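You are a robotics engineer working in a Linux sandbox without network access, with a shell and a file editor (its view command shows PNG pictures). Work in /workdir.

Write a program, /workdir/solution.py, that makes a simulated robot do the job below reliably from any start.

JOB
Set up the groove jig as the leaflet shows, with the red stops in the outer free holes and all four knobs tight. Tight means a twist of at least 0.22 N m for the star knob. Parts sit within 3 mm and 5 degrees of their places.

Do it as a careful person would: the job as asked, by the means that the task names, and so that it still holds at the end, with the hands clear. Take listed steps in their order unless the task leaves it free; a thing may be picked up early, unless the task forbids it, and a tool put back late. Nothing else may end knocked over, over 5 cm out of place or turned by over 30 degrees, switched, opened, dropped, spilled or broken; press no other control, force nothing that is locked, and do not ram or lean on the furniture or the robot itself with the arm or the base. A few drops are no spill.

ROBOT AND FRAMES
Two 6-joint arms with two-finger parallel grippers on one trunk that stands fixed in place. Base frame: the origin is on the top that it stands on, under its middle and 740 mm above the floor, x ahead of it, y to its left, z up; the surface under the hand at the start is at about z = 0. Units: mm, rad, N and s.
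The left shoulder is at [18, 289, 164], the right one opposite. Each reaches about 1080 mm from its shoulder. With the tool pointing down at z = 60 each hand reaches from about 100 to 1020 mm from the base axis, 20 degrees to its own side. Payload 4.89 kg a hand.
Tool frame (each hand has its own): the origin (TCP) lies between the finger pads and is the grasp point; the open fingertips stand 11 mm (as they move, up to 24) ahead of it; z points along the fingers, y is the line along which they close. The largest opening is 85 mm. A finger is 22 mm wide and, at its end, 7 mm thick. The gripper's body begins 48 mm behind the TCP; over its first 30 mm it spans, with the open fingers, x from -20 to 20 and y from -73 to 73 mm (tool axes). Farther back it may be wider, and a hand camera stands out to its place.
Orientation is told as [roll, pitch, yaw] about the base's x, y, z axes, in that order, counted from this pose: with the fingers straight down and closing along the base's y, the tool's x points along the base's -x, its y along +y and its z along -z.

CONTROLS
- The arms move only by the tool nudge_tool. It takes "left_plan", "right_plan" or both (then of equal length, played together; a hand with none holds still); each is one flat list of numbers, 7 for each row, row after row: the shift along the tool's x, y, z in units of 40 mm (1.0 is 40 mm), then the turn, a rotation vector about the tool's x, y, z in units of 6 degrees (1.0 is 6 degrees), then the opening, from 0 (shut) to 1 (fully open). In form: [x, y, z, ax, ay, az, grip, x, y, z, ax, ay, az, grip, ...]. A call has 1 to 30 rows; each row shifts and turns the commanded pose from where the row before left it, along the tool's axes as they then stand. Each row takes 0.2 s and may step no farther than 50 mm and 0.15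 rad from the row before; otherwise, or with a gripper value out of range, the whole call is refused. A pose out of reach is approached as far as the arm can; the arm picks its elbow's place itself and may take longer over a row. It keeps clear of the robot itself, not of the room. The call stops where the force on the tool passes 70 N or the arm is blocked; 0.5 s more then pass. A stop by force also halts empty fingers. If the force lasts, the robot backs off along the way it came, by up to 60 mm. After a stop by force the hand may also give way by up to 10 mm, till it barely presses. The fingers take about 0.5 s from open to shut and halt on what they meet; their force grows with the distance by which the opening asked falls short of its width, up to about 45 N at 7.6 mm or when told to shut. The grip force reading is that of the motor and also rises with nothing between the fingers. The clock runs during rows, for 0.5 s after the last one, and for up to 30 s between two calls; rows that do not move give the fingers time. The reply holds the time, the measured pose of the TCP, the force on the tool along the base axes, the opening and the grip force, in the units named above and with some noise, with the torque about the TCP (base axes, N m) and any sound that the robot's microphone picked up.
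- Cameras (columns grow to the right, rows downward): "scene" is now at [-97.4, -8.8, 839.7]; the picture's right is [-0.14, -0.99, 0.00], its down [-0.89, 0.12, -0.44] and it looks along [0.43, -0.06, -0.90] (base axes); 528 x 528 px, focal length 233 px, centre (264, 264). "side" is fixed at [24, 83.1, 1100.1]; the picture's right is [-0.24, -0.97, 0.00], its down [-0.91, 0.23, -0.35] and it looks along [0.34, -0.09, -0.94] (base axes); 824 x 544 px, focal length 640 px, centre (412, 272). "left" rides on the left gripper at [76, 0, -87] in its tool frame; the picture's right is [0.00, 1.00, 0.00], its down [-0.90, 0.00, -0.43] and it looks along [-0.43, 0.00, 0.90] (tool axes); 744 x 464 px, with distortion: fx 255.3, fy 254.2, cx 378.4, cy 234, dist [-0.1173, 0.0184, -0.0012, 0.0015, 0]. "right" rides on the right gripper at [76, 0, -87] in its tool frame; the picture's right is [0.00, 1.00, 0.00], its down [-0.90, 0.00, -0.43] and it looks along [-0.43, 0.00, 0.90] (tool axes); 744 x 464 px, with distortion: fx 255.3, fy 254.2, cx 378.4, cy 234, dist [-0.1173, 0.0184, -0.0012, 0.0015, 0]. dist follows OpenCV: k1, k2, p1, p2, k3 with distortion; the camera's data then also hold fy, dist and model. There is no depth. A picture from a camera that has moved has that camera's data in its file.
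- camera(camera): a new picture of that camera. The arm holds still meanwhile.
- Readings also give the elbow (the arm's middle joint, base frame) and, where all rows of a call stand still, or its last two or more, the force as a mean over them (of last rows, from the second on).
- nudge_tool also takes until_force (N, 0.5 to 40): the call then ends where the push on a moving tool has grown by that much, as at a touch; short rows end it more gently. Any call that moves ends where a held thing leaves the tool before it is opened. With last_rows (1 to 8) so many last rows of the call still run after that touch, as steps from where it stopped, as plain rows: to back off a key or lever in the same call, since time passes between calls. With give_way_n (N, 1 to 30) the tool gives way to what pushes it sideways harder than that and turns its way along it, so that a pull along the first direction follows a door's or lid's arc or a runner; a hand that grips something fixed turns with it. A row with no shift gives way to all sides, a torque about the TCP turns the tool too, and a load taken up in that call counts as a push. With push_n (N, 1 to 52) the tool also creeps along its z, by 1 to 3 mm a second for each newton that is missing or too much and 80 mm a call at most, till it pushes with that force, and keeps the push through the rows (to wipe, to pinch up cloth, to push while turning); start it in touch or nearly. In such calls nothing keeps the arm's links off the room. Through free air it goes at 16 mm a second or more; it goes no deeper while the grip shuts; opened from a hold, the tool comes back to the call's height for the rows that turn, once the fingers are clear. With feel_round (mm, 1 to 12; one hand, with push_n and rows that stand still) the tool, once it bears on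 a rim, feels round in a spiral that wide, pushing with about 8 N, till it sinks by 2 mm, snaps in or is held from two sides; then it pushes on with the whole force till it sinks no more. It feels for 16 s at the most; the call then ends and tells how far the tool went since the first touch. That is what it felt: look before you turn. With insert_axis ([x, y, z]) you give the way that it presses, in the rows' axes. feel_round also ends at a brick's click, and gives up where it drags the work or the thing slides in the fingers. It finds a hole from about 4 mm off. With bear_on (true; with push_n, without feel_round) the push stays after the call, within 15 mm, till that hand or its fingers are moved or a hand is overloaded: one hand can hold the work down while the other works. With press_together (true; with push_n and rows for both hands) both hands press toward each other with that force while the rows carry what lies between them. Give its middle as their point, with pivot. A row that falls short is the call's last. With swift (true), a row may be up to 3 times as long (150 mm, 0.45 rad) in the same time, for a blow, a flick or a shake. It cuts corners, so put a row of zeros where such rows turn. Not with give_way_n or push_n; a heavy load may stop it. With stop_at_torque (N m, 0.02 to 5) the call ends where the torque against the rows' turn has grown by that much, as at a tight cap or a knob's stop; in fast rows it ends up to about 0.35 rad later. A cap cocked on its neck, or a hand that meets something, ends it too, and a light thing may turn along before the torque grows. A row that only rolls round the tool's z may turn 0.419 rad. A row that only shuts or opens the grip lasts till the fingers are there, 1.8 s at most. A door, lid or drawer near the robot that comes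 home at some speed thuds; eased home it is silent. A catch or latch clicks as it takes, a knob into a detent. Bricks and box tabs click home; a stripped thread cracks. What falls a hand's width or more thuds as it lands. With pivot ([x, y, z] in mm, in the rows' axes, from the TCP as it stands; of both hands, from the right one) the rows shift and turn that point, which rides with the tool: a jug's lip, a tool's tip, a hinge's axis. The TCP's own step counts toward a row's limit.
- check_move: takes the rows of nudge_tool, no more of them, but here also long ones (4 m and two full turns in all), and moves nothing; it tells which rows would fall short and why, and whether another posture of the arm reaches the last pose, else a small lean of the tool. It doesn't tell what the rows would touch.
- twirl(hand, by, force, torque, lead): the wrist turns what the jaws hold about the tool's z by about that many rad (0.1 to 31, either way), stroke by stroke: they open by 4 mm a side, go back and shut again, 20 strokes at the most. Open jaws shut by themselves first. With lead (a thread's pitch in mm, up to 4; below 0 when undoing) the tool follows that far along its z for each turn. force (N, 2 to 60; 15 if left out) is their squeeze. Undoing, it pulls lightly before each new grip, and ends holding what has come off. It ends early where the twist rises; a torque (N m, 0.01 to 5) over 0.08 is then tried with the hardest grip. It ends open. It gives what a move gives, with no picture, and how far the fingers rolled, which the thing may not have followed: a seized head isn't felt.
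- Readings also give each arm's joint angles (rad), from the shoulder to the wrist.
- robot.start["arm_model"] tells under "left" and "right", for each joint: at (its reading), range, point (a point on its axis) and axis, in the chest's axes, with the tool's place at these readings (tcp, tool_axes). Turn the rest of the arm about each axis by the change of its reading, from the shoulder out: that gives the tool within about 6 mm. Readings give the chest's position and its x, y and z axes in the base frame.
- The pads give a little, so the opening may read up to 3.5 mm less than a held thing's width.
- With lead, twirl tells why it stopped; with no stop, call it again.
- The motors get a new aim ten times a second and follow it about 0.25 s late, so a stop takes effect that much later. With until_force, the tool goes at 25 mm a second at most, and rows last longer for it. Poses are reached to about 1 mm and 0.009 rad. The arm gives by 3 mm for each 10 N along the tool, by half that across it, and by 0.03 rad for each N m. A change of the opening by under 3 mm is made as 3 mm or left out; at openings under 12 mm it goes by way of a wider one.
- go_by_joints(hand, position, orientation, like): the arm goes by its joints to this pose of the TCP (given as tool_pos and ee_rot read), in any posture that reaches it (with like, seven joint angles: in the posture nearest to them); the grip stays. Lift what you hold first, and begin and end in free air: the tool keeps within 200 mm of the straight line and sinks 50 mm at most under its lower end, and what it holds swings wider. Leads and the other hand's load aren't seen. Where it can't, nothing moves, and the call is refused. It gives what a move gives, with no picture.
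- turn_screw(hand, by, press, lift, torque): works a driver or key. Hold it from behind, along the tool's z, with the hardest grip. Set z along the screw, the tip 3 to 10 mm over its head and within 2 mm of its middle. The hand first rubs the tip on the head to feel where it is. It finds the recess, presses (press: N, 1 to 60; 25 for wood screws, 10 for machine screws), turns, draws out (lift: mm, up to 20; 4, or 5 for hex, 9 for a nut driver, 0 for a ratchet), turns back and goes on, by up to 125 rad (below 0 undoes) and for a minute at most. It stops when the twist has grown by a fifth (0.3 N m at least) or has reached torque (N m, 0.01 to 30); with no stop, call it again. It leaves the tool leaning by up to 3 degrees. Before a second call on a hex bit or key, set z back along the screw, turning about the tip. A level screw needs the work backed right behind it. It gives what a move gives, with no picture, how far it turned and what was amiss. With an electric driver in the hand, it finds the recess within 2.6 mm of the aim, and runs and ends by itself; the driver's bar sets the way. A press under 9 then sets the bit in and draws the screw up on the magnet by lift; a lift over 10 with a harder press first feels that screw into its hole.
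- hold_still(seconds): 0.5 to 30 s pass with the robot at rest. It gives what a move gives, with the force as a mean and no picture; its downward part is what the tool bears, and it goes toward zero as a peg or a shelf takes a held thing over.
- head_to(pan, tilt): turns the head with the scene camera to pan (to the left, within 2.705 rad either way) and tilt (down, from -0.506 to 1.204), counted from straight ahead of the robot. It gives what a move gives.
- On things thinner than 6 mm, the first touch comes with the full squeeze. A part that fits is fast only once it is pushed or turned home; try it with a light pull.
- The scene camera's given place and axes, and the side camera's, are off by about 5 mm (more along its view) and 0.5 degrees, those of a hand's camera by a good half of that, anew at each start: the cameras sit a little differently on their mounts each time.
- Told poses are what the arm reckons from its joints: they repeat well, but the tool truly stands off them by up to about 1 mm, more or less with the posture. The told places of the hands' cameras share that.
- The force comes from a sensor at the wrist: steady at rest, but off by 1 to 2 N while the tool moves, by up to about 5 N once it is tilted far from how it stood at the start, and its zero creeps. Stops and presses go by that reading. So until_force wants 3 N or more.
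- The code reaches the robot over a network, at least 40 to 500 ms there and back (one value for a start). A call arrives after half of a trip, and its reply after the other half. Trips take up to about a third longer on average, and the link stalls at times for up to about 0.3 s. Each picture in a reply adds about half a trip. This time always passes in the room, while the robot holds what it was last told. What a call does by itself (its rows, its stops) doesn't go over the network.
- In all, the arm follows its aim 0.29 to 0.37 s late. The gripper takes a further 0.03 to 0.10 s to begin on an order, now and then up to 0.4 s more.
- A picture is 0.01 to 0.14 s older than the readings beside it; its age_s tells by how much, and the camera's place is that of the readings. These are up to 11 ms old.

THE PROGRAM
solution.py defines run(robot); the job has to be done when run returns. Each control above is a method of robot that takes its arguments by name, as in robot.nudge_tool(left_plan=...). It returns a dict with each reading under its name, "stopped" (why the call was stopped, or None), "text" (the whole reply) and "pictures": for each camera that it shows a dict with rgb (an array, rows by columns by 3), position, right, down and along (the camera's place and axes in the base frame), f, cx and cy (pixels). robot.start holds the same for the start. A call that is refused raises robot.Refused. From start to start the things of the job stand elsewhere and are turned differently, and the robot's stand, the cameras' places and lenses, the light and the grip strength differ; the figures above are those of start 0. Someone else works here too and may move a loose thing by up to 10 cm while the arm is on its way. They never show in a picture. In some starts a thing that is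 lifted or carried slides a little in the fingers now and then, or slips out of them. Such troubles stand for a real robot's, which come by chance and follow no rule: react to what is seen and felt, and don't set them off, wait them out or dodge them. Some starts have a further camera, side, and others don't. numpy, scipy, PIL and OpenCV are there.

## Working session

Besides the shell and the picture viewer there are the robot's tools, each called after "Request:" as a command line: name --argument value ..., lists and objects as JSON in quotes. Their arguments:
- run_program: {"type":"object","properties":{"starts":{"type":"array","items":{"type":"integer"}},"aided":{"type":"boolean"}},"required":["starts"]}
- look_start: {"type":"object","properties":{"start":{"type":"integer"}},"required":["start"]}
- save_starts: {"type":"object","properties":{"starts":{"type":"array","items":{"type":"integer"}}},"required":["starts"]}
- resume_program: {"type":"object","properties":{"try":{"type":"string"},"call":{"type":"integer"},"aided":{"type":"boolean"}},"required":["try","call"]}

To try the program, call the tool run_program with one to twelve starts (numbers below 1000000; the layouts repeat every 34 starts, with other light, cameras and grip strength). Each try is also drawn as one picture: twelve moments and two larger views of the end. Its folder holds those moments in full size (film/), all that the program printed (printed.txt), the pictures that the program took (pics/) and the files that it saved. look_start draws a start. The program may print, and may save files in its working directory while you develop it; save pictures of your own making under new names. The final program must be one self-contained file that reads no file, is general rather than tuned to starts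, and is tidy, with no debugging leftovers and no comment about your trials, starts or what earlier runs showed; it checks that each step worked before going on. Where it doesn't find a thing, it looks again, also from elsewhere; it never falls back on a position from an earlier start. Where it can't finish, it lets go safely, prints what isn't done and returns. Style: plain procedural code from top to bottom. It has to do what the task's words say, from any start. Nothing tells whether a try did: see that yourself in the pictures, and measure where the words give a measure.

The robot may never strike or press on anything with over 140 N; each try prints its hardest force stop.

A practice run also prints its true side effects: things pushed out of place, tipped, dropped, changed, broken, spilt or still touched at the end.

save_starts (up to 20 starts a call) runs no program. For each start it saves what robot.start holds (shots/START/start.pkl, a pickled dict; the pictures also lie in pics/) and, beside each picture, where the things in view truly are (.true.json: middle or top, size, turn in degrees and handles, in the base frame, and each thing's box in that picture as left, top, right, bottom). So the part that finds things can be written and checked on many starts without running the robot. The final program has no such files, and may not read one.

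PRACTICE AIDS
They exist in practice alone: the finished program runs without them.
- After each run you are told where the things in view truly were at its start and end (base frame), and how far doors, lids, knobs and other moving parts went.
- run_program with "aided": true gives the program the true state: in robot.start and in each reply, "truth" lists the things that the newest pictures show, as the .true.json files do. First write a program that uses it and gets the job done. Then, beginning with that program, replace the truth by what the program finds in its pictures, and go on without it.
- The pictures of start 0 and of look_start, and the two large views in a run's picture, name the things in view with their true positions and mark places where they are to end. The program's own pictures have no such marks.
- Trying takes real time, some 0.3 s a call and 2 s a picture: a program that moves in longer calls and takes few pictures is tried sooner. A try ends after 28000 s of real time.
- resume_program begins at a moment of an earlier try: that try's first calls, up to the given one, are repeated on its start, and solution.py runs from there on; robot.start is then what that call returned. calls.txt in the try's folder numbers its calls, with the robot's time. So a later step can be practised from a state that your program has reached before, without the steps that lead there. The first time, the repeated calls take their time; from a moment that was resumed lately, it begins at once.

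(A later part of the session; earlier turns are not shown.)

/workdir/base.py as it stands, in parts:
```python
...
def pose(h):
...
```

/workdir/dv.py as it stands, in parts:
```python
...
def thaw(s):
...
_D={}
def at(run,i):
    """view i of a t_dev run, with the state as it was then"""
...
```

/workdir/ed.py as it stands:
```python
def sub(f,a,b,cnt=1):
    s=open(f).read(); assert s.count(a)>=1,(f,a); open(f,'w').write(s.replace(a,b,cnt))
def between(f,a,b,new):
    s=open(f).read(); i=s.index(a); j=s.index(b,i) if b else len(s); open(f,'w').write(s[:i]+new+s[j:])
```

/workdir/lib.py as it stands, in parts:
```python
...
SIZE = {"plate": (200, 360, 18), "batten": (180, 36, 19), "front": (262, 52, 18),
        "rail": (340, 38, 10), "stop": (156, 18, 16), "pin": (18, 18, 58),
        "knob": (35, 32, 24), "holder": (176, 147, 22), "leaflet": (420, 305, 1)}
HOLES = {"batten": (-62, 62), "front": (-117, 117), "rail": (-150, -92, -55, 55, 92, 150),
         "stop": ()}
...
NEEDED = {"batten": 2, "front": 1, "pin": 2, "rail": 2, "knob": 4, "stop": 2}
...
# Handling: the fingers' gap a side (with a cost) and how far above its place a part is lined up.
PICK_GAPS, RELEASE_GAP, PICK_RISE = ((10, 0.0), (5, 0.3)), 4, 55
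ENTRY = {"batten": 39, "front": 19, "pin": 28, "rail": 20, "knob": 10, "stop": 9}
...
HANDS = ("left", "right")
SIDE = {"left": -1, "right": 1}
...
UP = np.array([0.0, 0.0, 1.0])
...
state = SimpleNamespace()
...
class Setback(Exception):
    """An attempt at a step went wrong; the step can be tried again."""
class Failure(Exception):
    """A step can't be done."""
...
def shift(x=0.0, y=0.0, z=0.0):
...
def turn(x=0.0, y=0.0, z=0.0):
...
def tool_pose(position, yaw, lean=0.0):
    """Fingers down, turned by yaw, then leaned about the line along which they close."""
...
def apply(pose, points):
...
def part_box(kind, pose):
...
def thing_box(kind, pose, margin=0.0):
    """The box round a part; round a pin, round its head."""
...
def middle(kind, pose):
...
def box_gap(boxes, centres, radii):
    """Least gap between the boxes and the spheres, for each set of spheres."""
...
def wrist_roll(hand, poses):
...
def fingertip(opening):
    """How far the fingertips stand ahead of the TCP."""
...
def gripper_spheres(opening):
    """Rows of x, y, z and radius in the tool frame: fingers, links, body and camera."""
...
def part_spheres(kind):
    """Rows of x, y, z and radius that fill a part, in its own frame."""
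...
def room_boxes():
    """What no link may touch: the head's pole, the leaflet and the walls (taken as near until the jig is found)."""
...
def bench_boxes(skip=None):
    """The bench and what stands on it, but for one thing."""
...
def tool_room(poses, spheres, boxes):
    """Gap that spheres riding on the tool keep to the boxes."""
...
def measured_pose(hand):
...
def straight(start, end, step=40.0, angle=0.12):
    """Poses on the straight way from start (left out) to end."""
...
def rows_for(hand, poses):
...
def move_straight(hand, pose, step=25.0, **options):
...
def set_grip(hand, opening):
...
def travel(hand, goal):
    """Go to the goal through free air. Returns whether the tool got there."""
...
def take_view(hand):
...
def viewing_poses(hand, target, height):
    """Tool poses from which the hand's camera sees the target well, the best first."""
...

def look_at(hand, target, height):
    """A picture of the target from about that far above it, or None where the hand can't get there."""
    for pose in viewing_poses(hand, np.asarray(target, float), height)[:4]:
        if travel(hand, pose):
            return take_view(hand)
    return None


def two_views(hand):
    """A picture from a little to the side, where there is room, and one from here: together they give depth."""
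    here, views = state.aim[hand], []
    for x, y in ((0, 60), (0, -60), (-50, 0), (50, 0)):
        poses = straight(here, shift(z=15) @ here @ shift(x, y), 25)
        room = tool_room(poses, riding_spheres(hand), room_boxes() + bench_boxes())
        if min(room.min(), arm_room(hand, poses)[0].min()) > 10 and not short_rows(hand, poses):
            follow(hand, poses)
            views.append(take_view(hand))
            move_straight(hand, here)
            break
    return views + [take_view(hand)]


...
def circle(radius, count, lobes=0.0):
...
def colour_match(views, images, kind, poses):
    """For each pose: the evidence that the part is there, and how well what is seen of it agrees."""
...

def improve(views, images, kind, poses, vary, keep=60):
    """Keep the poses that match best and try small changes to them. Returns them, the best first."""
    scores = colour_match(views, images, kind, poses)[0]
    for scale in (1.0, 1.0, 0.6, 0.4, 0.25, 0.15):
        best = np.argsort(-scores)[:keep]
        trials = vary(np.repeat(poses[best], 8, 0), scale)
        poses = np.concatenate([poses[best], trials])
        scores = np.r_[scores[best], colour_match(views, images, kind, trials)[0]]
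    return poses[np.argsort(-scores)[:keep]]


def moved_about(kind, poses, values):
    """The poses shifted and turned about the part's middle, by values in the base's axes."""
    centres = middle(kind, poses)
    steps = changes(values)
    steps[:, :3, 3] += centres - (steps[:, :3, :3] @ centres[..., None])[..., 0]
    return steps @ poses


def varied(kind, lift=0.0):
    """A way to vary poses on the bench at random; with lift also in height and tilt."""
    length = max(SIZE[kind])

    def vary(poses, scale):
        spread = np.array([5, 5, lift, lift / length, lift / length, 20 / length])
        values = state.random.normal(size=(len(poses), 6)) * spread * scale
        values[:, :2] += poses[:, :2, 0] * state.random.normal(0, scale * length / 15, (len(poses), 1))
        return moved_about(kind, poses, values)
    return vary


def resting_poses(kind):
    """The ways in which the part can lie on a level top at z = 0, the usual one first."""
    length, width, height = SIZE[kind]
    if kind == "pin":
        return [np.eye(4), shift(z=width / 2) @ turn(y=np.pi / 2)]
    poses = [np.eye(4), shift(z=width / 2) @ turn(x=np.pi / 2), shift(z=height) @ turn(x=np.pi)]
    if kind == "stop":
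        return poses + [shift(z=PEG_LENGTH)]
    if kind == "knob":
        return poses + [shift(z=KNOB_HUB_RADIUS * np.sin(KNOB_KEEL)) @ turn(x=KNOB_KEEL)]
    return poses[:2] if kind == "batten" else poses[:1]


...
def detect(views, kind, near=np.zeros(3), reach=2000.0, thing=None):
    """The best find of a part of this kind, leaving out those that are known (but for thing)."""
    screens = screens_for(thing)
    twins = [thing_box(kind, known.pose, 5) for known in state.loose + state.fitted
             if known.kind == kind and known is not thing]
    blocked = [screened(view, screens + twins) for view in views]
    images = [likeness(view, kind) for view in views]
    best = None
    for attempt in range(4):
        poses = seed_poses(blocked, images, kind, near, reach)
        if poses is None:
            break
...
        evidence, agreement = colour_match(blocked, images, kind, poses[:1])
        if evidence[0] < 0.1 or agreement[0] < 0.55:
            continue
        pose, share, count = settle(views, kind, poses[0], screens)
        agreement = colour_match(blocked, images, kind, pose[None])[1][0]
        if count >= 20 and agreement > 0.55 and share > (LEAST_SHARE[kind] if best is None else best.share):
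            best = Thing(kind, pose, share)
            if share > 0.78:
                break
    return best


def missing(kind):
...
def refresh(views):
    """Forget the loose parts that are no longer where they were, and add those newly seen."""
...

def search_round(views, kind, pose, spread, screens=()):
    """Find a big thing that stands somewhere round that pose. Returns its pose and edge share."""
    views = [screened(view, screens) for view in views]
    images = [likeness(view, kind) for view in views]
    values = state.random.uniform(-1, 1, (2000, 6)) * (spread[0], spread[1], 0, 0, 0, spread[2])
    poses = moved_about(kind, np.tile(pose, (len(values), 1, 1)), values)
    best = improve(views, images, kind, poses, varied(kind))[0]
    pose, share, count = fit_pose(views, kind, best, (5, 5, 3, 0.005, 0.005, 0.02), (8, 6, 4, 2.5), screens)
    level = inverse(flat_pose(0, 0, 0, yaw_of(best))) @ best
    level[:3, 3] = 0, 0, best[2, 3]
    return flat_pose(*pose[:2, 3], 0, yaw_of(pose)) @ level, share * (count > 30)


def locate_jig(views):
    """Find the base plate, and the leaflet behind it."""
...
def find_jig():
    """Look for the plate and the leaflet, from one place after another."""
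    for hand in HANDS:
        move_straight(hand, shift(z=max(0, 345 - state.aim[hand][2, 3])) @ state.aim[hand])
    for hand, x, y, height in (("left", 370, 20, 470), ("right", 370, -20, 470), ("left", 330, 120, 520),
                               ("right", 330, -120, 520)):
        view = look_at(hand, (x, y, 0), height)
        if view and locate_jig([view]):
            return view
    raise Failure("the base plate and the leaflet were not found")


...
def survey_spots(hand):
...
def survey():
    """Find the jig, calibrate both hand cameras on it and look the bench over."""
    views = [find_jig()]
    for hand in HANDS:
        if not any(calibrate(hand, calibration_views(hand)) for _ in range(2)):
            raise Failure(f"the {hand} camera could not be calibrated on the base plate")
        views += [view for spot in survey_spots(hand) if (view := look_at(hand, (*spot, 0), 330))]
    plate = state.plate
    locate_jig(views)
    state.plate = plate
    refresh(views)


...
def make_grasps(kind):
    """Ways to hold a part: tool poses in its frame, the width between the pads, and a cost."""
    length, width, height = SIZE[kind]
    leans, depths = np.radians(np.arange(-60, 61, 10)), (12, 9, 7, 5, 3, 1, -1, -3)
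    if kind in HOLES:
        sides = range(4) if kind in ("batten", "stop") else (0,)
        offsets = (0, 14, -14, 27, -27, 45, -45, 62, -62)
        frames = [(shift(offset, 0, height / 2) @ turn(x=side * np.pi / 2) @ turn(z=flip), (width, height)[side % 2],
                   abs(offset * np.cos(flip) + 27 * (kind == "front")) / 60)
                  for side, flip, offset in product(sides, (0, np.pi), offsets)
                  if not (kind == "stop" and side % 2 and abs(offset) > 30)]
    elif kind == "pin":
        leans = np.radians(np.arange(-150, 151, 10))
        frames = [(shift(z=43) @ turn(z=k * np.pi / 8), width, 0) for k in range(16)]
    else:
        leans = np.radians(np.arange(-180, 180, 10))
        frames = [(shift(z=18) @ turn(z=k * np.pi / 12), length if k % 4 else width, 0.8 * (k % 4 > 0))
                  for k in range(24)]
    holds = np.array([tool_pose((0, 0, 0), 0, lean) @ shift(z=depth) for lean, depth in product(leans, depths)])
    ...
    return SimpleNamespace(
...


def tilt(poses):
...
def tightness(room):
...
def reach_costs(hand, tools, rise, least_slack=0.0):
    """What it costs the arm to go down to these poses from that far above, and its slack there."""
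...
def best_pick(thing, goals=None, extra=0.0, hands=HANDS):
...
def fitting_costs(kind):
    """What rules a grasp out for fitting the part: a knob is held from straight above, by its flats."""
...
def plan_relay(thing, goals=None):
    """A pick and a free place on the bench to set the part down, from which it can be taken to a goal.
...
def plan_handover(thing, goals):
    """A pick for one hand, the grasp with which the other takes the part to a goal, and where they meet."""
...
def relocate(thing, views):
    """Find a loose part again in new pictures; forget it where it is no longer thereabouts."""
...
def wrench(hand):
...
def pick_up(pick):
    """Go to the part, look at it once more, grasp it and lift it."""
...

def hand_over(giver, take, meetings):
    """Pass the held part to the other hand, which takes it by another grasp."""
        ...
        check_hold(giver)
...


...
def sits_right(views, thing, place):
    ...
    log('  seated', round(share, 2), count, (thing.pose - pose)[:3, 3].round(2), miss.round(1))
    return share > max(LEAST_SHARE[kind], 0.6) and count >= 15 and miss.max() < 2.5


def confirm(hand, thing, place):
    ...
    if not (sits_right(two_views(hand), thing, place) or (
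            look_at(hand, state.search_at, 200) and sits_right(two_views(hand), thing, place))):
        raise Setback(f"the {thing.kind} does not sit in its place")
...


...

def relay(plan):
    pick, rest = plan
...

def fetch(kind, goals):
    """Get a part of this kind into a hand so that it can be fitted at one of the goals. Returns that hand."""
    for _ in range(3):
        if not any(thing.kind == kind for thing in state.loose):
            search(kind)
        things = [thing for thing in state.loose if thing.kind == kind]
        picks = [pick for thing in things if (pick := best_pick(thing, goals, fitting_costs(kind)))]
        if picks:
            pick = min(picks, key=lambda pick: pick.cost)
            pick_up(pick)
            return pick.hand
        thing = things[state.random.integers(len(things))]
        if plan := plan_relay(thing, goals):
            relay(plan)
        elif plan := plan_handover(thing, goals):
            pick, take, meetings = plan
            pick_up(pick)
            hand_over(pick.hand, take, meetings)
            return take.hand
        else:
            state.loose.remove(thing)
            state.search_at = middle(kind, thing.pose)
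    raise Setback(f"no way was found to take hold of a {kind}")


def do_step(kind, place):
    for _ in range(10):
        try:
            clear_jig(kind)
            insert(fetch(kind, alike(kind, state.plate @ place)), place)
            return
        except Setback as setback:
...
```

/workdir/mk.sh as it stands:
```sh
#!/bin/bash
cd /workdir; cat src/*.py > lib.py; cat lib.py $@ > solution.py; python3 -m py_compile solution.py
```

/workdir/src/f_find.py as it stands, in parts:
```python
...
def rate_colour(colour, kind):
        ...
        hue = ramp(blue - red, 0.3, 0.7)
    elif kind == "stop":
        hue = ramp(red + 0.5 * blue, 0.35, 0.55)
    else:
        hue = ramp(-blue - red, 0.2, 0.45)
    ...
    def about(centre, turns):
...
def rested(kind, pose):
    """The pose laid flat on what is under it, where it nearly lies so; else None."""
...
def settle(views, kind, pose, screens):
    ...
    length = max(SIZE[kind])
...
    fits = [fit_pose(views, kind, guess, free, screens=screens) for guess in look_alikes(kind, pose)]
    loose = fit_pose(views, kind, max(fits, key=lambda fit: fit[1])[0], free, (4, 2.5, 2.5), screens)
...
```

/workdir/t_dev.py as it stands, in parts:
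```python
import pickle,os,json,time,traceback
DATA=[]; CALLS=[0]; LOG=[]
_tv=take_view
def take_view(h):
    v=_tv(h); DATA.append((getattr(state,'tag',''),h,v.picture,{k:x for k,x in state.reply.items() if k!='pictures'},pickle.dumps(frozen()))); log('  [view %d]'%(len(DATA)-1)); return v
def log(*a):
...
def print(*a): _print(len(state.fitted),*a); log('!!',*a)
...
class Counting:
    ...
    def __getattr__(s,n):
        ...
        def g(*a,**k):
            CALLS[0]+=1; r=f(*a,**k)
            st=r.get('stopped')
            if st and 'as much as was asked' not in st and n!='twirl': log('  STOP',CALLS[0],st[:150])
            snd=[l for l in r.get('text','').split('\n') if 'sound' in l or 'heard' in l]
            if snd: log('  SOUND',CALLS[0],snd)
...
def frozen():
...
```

```bash
cd /workdir && python3 - <<'EOF'
from ed import *
f='src/h_grasp.py'
s=open(f).read()
s+='''

def lies_under(thing):
    """Whether another loose part would be lifted along with this one."""
    spheres = part_spheres(thing.kind)
    rising = apply(thing.pose, spheres[:, :3]) + np.array([6, 18, 36])[:, None, None] * UP
    boxes = [part_box(known.kind, known.pose) for known in state.loose if known is not thing]
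    return box_gap(boxes, rising, spheres[:, 3]).min() < -3


def plan_drag(thing):
    """For a part that leaves the fingers no room: a hand, its pose on the part's top, and a shift into the open."""
    kind, boxes = thing.kind, room_boxes() + bench_boxes(thing)
    centre, half = thing_box(kind, thing.pose)
    top = centre[:3, 3] + UP * half[np.abs(centre[2, :3]).argmax()]
    beside = [(pose, size) for pose, size in boxes if pose[2, 3] + np.abs(pose[2, :3]) @ size > top[2] - 8]
    ways = np.array([shift(*way) for reach in (30, 55, 85) for way in circle(reach, 24)])
    rooms = np.array([tool_room(np.array([thing.pose, *straight(thing.pose, way @ thing.pose, 8)]), part_spheres(kind),
                                beside)[[0, 1, 2, -2, -1]] for way in ways])
    gains = np.where(rooms.min(1) > np.minimum(rooms[:, 0], 2) - 1, rooms[:, -1] - rooms[:, 0], 0)
    opening = DRAG_OPENING * (kind in HOLES)
    heading = np.arctan2(*thing.pose[1::-1, 0 if kind in HOLES else 2])
    tools = np.array([tool_pose(top, heading + side, lean) @ shift(10 * np.sign(lean), 0, -fingertip(opening))
                      for lean in (0, 0.3, -0.3, 0.6, -0.6) for side in (np.pi / 2, -np.pi / 2)])
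    for index in np.argsort(np.linalg.norm(ways[:, :3, 3], axis=1) / 10 - gains)[:8]:
        ends = np.concatenate([tools, ways[index] @ tools])
        cramped = tightness(tool_room(shift(z=2) @ ends, gripper_spheres(opening), boxes)) + tilt(ends) ** 2
        costs = np.array([(cramped + reach_costs(hand, ends, 30)[0] + 0.04 * wrist_roll(hand, ends) ** 2
                           + max(SIDE[hand] * top[1], 0) / 300).reshape(2, -1).sum(0) for hand in HANDS])
        hand, tool = np.unravel_index(costs.argmin(), costs.shape)
        if gains[index] > 5 and np.isfinite(costs.min()):
            return SimpleNamespace(hand=HANDS[hand], thing=thing, tool=tools[tool], way=ways[index], opening=opening)
    return None
'''
open(f,'w').write(s)
sub('src/a_head.py',"PICK_GAPS, RELEASE_GAP, PICK_RISE = ((10, 0.0), (5, 0.3)), 4, 55","PICK_GAPS, RELEASE_GAP, PICK_RISE, DRAG_OPENING = ((10, 0.0), (5, 0.3)), 4, 55, 50")
f='src/i_handle.py'
sub(f,'''def hand_over(''','''def drag(plan):
    """Press the fingertips on the part and slide it over the bench."""
    hand, thing = plan.hand, plan.thing
    set_grip(hand, plan.opening)
    if not travel(hand, shift(z=30) @ plan.tool):
        raise Setback(f"the {hand} hand found no way to the {thing.kind}")
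    log('drag', thing.kind, hand, plan.tool[:3, 3].round(), plan.way[:3, 3].round(), round(float(tilt(plan.tool)), 2))
    if move_straight(hand, shift(z=-6) @ plan.tool, step=2.5, until_force=6):
        move_straight(hand, shift(z=-5) @ state.aim[hand])
        move_straight(hand, plan.way @ state.aim[hand], step=5, until_force=30)
        log('  dragged', wrench(hand), (measured_pose(hand) - plan.tool)[:3, 3].round(1))
        thing.pose = shift(*(measured_pose(hand) - plan.tool)[:2, 3]) @ thing.pose
    move_straight(hand, shift(z=PICK_RISE) @ state.aim[hand], step=12)
    state.search_at = middle(thing.kind, thing.pose)
    relocate(thing, two_views(hand))


def hand_over(''')
sub(f,"miss.max() < 2.5","miss.max() < 2.8")
f='src/j_job.py'
between(f,'def search','def relay','''def look_closely(spot, height):
    """Two pictures of a spot, by whichever hand gets over it; none where neither does."""
    for hand in sorted(HANDS, key=lambda hand: SIDE[hand] * spot[1]):
        if go_over(hand, (*spot[:2], 0), height):
            return two_views(hand)
    return []


def search(kind):
    """Look from one place after another until no part of this kind is missing."""
    x, y = state.plate[:2, 3]
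    spots = [state.search_at, (x, y), *survey_spots("right"), *survey_spots("left"),
             *product((x + 210, x, 130), np.arange(y - 520, y + 600, 280))]
    for height, spot in product((280, 200), spots):
        known = list(state.loose)
        if views := look_closely(spot, height):
            refresh(views)
        for thing in [thing for thing in state.loose if thing not in known and thing.kind == kind]:
            if views := look_closely(middle(kind, thing.pose), 190):
                relocate(thing, views)
        if missing(kind) <= 0:
            return


''')
between(f,'def fetch','def do_step','''def fetch(kind, goals):
    """Get a part of this kind into a hand so that it can be fitted at one of the goals. Returns that hand."""
    for attempt in range(5):
        if missing(kind) > 0:
            search(kind)
        things = [thing for thing in state.loose if thing.kind == kind]
        if not things:
            raise Failure(f"no {kind} was found")
        things = [thing for thing in things if not lies_under(thing)] or things
        picks = [pick for thing in things if (pick := best_pick(thing, goals, fitting_costs(kind)))]
        if picks:
            pick = min(picks, key=lambda pick: pick.cost)
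            pick_up(pick)
            return pick.hand
        thing = things[state.random.integers(len(things))]
        if plan := plan_relay(thing, goals):
            relay(plan)
        elif plan := plan_handover(thing, goals):
            pick, take, meetings = plan
            pick_up(pick)
            hand_over(pick.hand, take, meetings)
            return take.hand
        elif attempt % 2 and (plan := plan_drag(thing)):
            drag(plan)
        else:
            state.loose.remove(thing)
            state.search_at = middle(kind, thing.pose)
    raise Setback(f"no way was found to take hold of a {kind}")


''')
f='src/d_cam.py'
between(f,'def look_at','def two_views','''def go_over(hand, target, height):
    """Bring the hand's camera about that far above the target. Returns whether it got there."""
    return any(travel(hand, pose) for pose in viewing_poses(hand, np.asarray(target, float), height)[:4])


''')
sub('src/i_handle.py',"look_at(hand, state.search_at, 200) and","go_over(hand, state.search_at, 200) and")
f='src/g_survey.py'
sub(f,'''        view = look_at(hand, (x, y, 0), height)
        if view and locate_jig([view]):
            return view
''','''        if go_over(hand, (x, y, 0), height) and locate_jig([view := take_view(hand)]):
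            return view
''')
sub(f,"[view for spot in survey_spots(hand) if (view := look_at(hand, (*spot, 0), 330))]","[take_view(hand) for spot in survey_spots(hand) if go_over(hand, (*spot, 0), 330)]")
f='src/f_find.py'
between(f,'def improve','def moved_about','''def improve(views, images, kind, poses, vary, rounds=6, keep=60):
    """Keep the poses that match best and try ever smaller changes to them. Returns them, the best first."""
    scores = colour_match(views, images, kind, poses)[0]
    for scale in np.geomspace(1.2, 0.15, rounds):
        best = np.argsort(-scores)[:keep]
        trials = vary(np.repeat(poses[best], 8, 0), scale)
        poses = np.concatenate([poses[best], trials])
        scores = np.r_[scores[best], colour_match(views, images, kind, trials)[0]]
    return poses[np.argsort(-scores)[:keep]]


''')
between(f,'def varied','def resting_poses','''def varied(kind, propped=False):
    """A way to vary poses on the bench at random; for a part propped on something also in height and tilt."""
    length = max(SIZE[kind])

    def vary(poses, scale):
        values = state.random.normal(size=(len(poses), 6)) * (5, 5, 5 * propped, 0, 0, 20 / length) * scale
        along = poses[:, :3, 2 if kind == "pin" else 0]
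        slide, roll, pitch = state.random.normal(size=(3, len(poses), 1)) * scale
        values[:, :2] += along[:, :2] * slide * length / 15
        values[:, 3:] += propped * (along * roll * 0.15 + np.cross(UP, along) * pitch * 10 / length)
        return moved_about(kind, poses, values)
    return vary


''')
sub(f,'''        poses = improve(blocked, images, kind, poses, varied(kind, lift=3.0 * (attempt % 2) * (len(views) > 1 and kind != "knob")))
''','''        propped = attempt % 2 and kind != "knob"
        poses = improve(blocked, images, kind, poses, varied(kind, propped), 20 if propped else 6)
''')
# dev: truth in the saved views, injected drops
f='t_dev.py'
sub(f,"pickle.dumps(frozen())));","pickle.dumps(frozen()))); DATA[-1][3]['truth']=TRUTH[0];")
sub(f,"DATA=[];","TRUTH=[None]; DATA=[];")
sub(f,"            st=r.get('stopped')\n","            st=r.get('stopped')\n            if n=='camera': TRUTH[0]=r.get('truth')\n")
open('t_drop.py','w').write('''
import random
RND=random.Random(); KINDS=RND.choice(DROP_GROUPS); ARM=[0]; DONE=set()
_follow,_carry,_ds=follow,carry_to,do_step
def carry_to(hand,places,hover):
    n=len(state.fitted); ARM[0]=state.held[hand].kind in KINDS and hover>0 and sum(k[0]==n for k in DONE)<DROPS.get(state.held[hand].kind,1)
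    try: return _carry(hand,places,hover)
    finally: ARM[0]=0
def follow(hand,poses,**o):
    t=state.held[hand]
    if ARM[0] and t and len(poses)>4:
        ARM[0]=0; DONE.add((len(state.fitted),len(DONE))); i=int(len(poses)*RND.uniform(0.25,1)); i=min(max(i,1),len(poses)-2)
        if i>26: _follow(hand,poses[:i-20]); poses=poses[i-20:]; i=20
        rows=rows_for(hand,poses[:i+2])
        for k in (i,i+1): rows[7*k+6]=(t.width+25)/85
        state.reply=state.robot.nudge_tool(**{hand+'_plan':rows}); state.aim[hand]=measured_pose(hand)
        log('DROP',t.kind,middle(t.kind,poses[i]@t.in_hand).round(),'plate',state.plate[:2,3].round())
        _follow(hand,[state.aim[hand]@shift(z=-25)]); set_grip(hand,0); return 'dropped'
    return _follow(hand,poses,**o)
def do_step(kind,place):
    order=list(NEEDED)
    if order.index(kind)>max(order.index(k) for k in KINDS): raise Failure('end of test')
    _ds(kind,place)
''')
open('t_grp.py','w').write('''
DROP_GROUPS=[('batten','front','pin'),('pin','rail'),('batten','front','rail')]; DROPS={'front':2}
''')
EOF
./mk.sh t_dev.py t_grp.py t_drop.py; cat > t1.py <<'EOF'
from dv import *
import lib,time
lib.can_reach=lambda *a: True
v=at('020*168',67); t=[t for t in state.loose+[detect([v],'rail')] if t and t.kind=='rail'][0]
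if t not in state.loose: state.loose.append(t)
t0=time.time(); p=plan_drag(t); print(middle('rail',t.pose).round(),p.hand,p.tool.round(2),p.way[:3,3].round(),time.time()-t0,lies_under(t))
EOF
python3 t1.py; python3 ev_survey.py 020 > /tmp/a & python3 ev_survey.py 018; wait; cat /tmp/a
```

```text
[266. -37.   5.] right [[-1.0000e+00  1.0000e-02  0.0000e+00  2.6577e+02]
 [ 1.0000e-02  1.0000e+00 -0.0000e+00 -3.7050e+01]
 [-0.0000e+00  0.0000e+00 -1.0000e+00  3.1060e+01]
 [ 0.0000e+00  0.0000e+00  0.0000e+00  1.0000e+00]] [-30.   0.   0.] 0.10843348503112793 False
018_start102 13 12 31s []
018_start104 13 13 20s ['front(365,508):2,6,0.76', 'stop(470,150):5,-5,0.67']
018_start106 13 13 20s ['stop(520,-235):10,-9,0.74']
018_start110 13 13 16s []
018_start117 13 13 23s []
018_start123 12 13 21s ['knob(158,-369):234,0,0.82']
020_start139 13 13 17s []
020_start143 12 12 22s ['front(272,500):999,0,0.00']
020_start149 13 13 16s []
020_start150 13 13 16s []
020_start151 13 13 28s []
020_start157 13 13 22s []
020_start162 13 13 16s []
020_start164 13 12 20s []
020_start167 13 13 12s []
020_start168 13 13 12s []
```

```bash
cd /workdir && cat > t1.py <<'EOF'
from dv import *
import lib,dv
r='020*143'; at(r,0); D=list(dv._D.values())[0]
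n=sum(x[0]=='' for x in D); st=[pickle.loads(x[4]) for x in D[:n+1]]
ids=[0]+[i for i in range(1,n) if not np.allclose(st[i]['mount'][D[i][1]],np.eye(4))]; print(ids)
V=[at(r,i) for i in ids]; thaw(st[n]); state.loose=[t for t in state.loose if t.kind=='batten']
_s=lib.settle
def s(views,kind,pose,screens):
    r=_s(views,kind,pose,screens); print(middle(kind,pose).round(1),pose[:3,2].round(2),'->',middle(kind,r[0]).round(1),r[0][:3,2].round(2),r[1:]); return r
lib.settle=s
for k in range(4): print(bool(detect(V,'front')))
EOF
python3 t1.py
```

```text
[0, 6, 7, 13, 14, 15, 16]
[270.5 500.2   9. ] [0. 0. 1.] -> [272. 500.   9.] [0. 0. 1.] (np.float32(0.82305497), 195)
True
[270.7 500.1   9. ] [0. 0. 1.] -> [272. 500.   9.] [0. 0. 1.] (np.float32(0.8230644), 195)
True
[269.6 502.   11.4] [-0.14  0.15  0.98] -> [272.7 499.6   8.6] [-0.1   0.15  0.98] (np.float32(0.4333291), 129)
[243.1 483.3   9. ] [0. 0. 1.] -> [245.6 481.6   9. ] [ 0. -0.  1.] (np.float32(0.4234771), 89)
[270.6 501.9  10.1] [-0.18  0.31  0.93] -> [272.8 502.1  16.3] [-0.21  0.31  0.93] (np.float32(0.38060462), 108)
False
[270.2 499.9   9. ] [0. 0. 1.] -> [272. 500.   9.] [0. 0. 1.] (np.float32(0.8188688), 194)
True
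```

```bash
cd /workdir && python3 - <<'EOF'
from ed import *
f='src/f_find.py'
sub(f,'''    if kind == "stop":
        return about(SIZE[kind][2] / 2, [turn(x=k * np.pi / 2) for k in range(4)])
''','''    if kind in HOLES:
        level = np.pi / 2 * np.round(np.arctan2(*pose[2, 1:3]) / (np.pi / 2)) - np.arctan2(*pose[2, 1:3])
        rolls = (0,) if abs(level) < 0.01 else (level, 0, 0.25, -0.25)
        return about(SIZE[kind][2] / 2, [turn(x=roll + k * np.pi / 2) for roll in rolls
                                         for k in range(4 if kind == "stop" else 1)])
''')
sub(f,'''    free = (4, 4, 4, 0.03, 0.03, 12 / length) if kind in HOLES else (4, 4, len(views), 0.03, 0.03, 0.2)
''','''    tip = 0.03 if rested(kind, pose) is not None else 0.08
    free = (4, 4, 4, tip, tip, 12 / length) if kind in HOLES else (4, 4, len(views), tip, tip, 0.2)
''')
EOF
./mk.sh t_dev.py t_grp.py t_drop.py; python3 t1.py
```

```text
[0, 6, 7, 13, 14, 15, 16]
[270.5 500.2   9. ] [0. 0. 1.] -> [272. 500.   9.] [0. 0. 1.] (np.float32(0.82305497), 195)
True
[270.7 500.1   9. ] [0. 0. 1.] -> [272. 500.   9.] [0. 0. 1.] (np.float32(0.8230644), 195)
True
[269.6 502.   11.4] [-0.14  0.15  0.98] -> [272. 500.   9.] [0. 0. 1.] (np.float32(0.81883955), 194)
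True
[243.1 483.3   9. ] [0. 0. 1.] -> [245.6 481.6   9. ] [ 0. -0.  1.] (np.float32(0.4234771), 89)
[270.6 501.9  10.1] [-0.18  0.31  0.93] -> [272. 500.   9.] [0. 0. 1.] (np.float32(0.82308084), 195)
True
```

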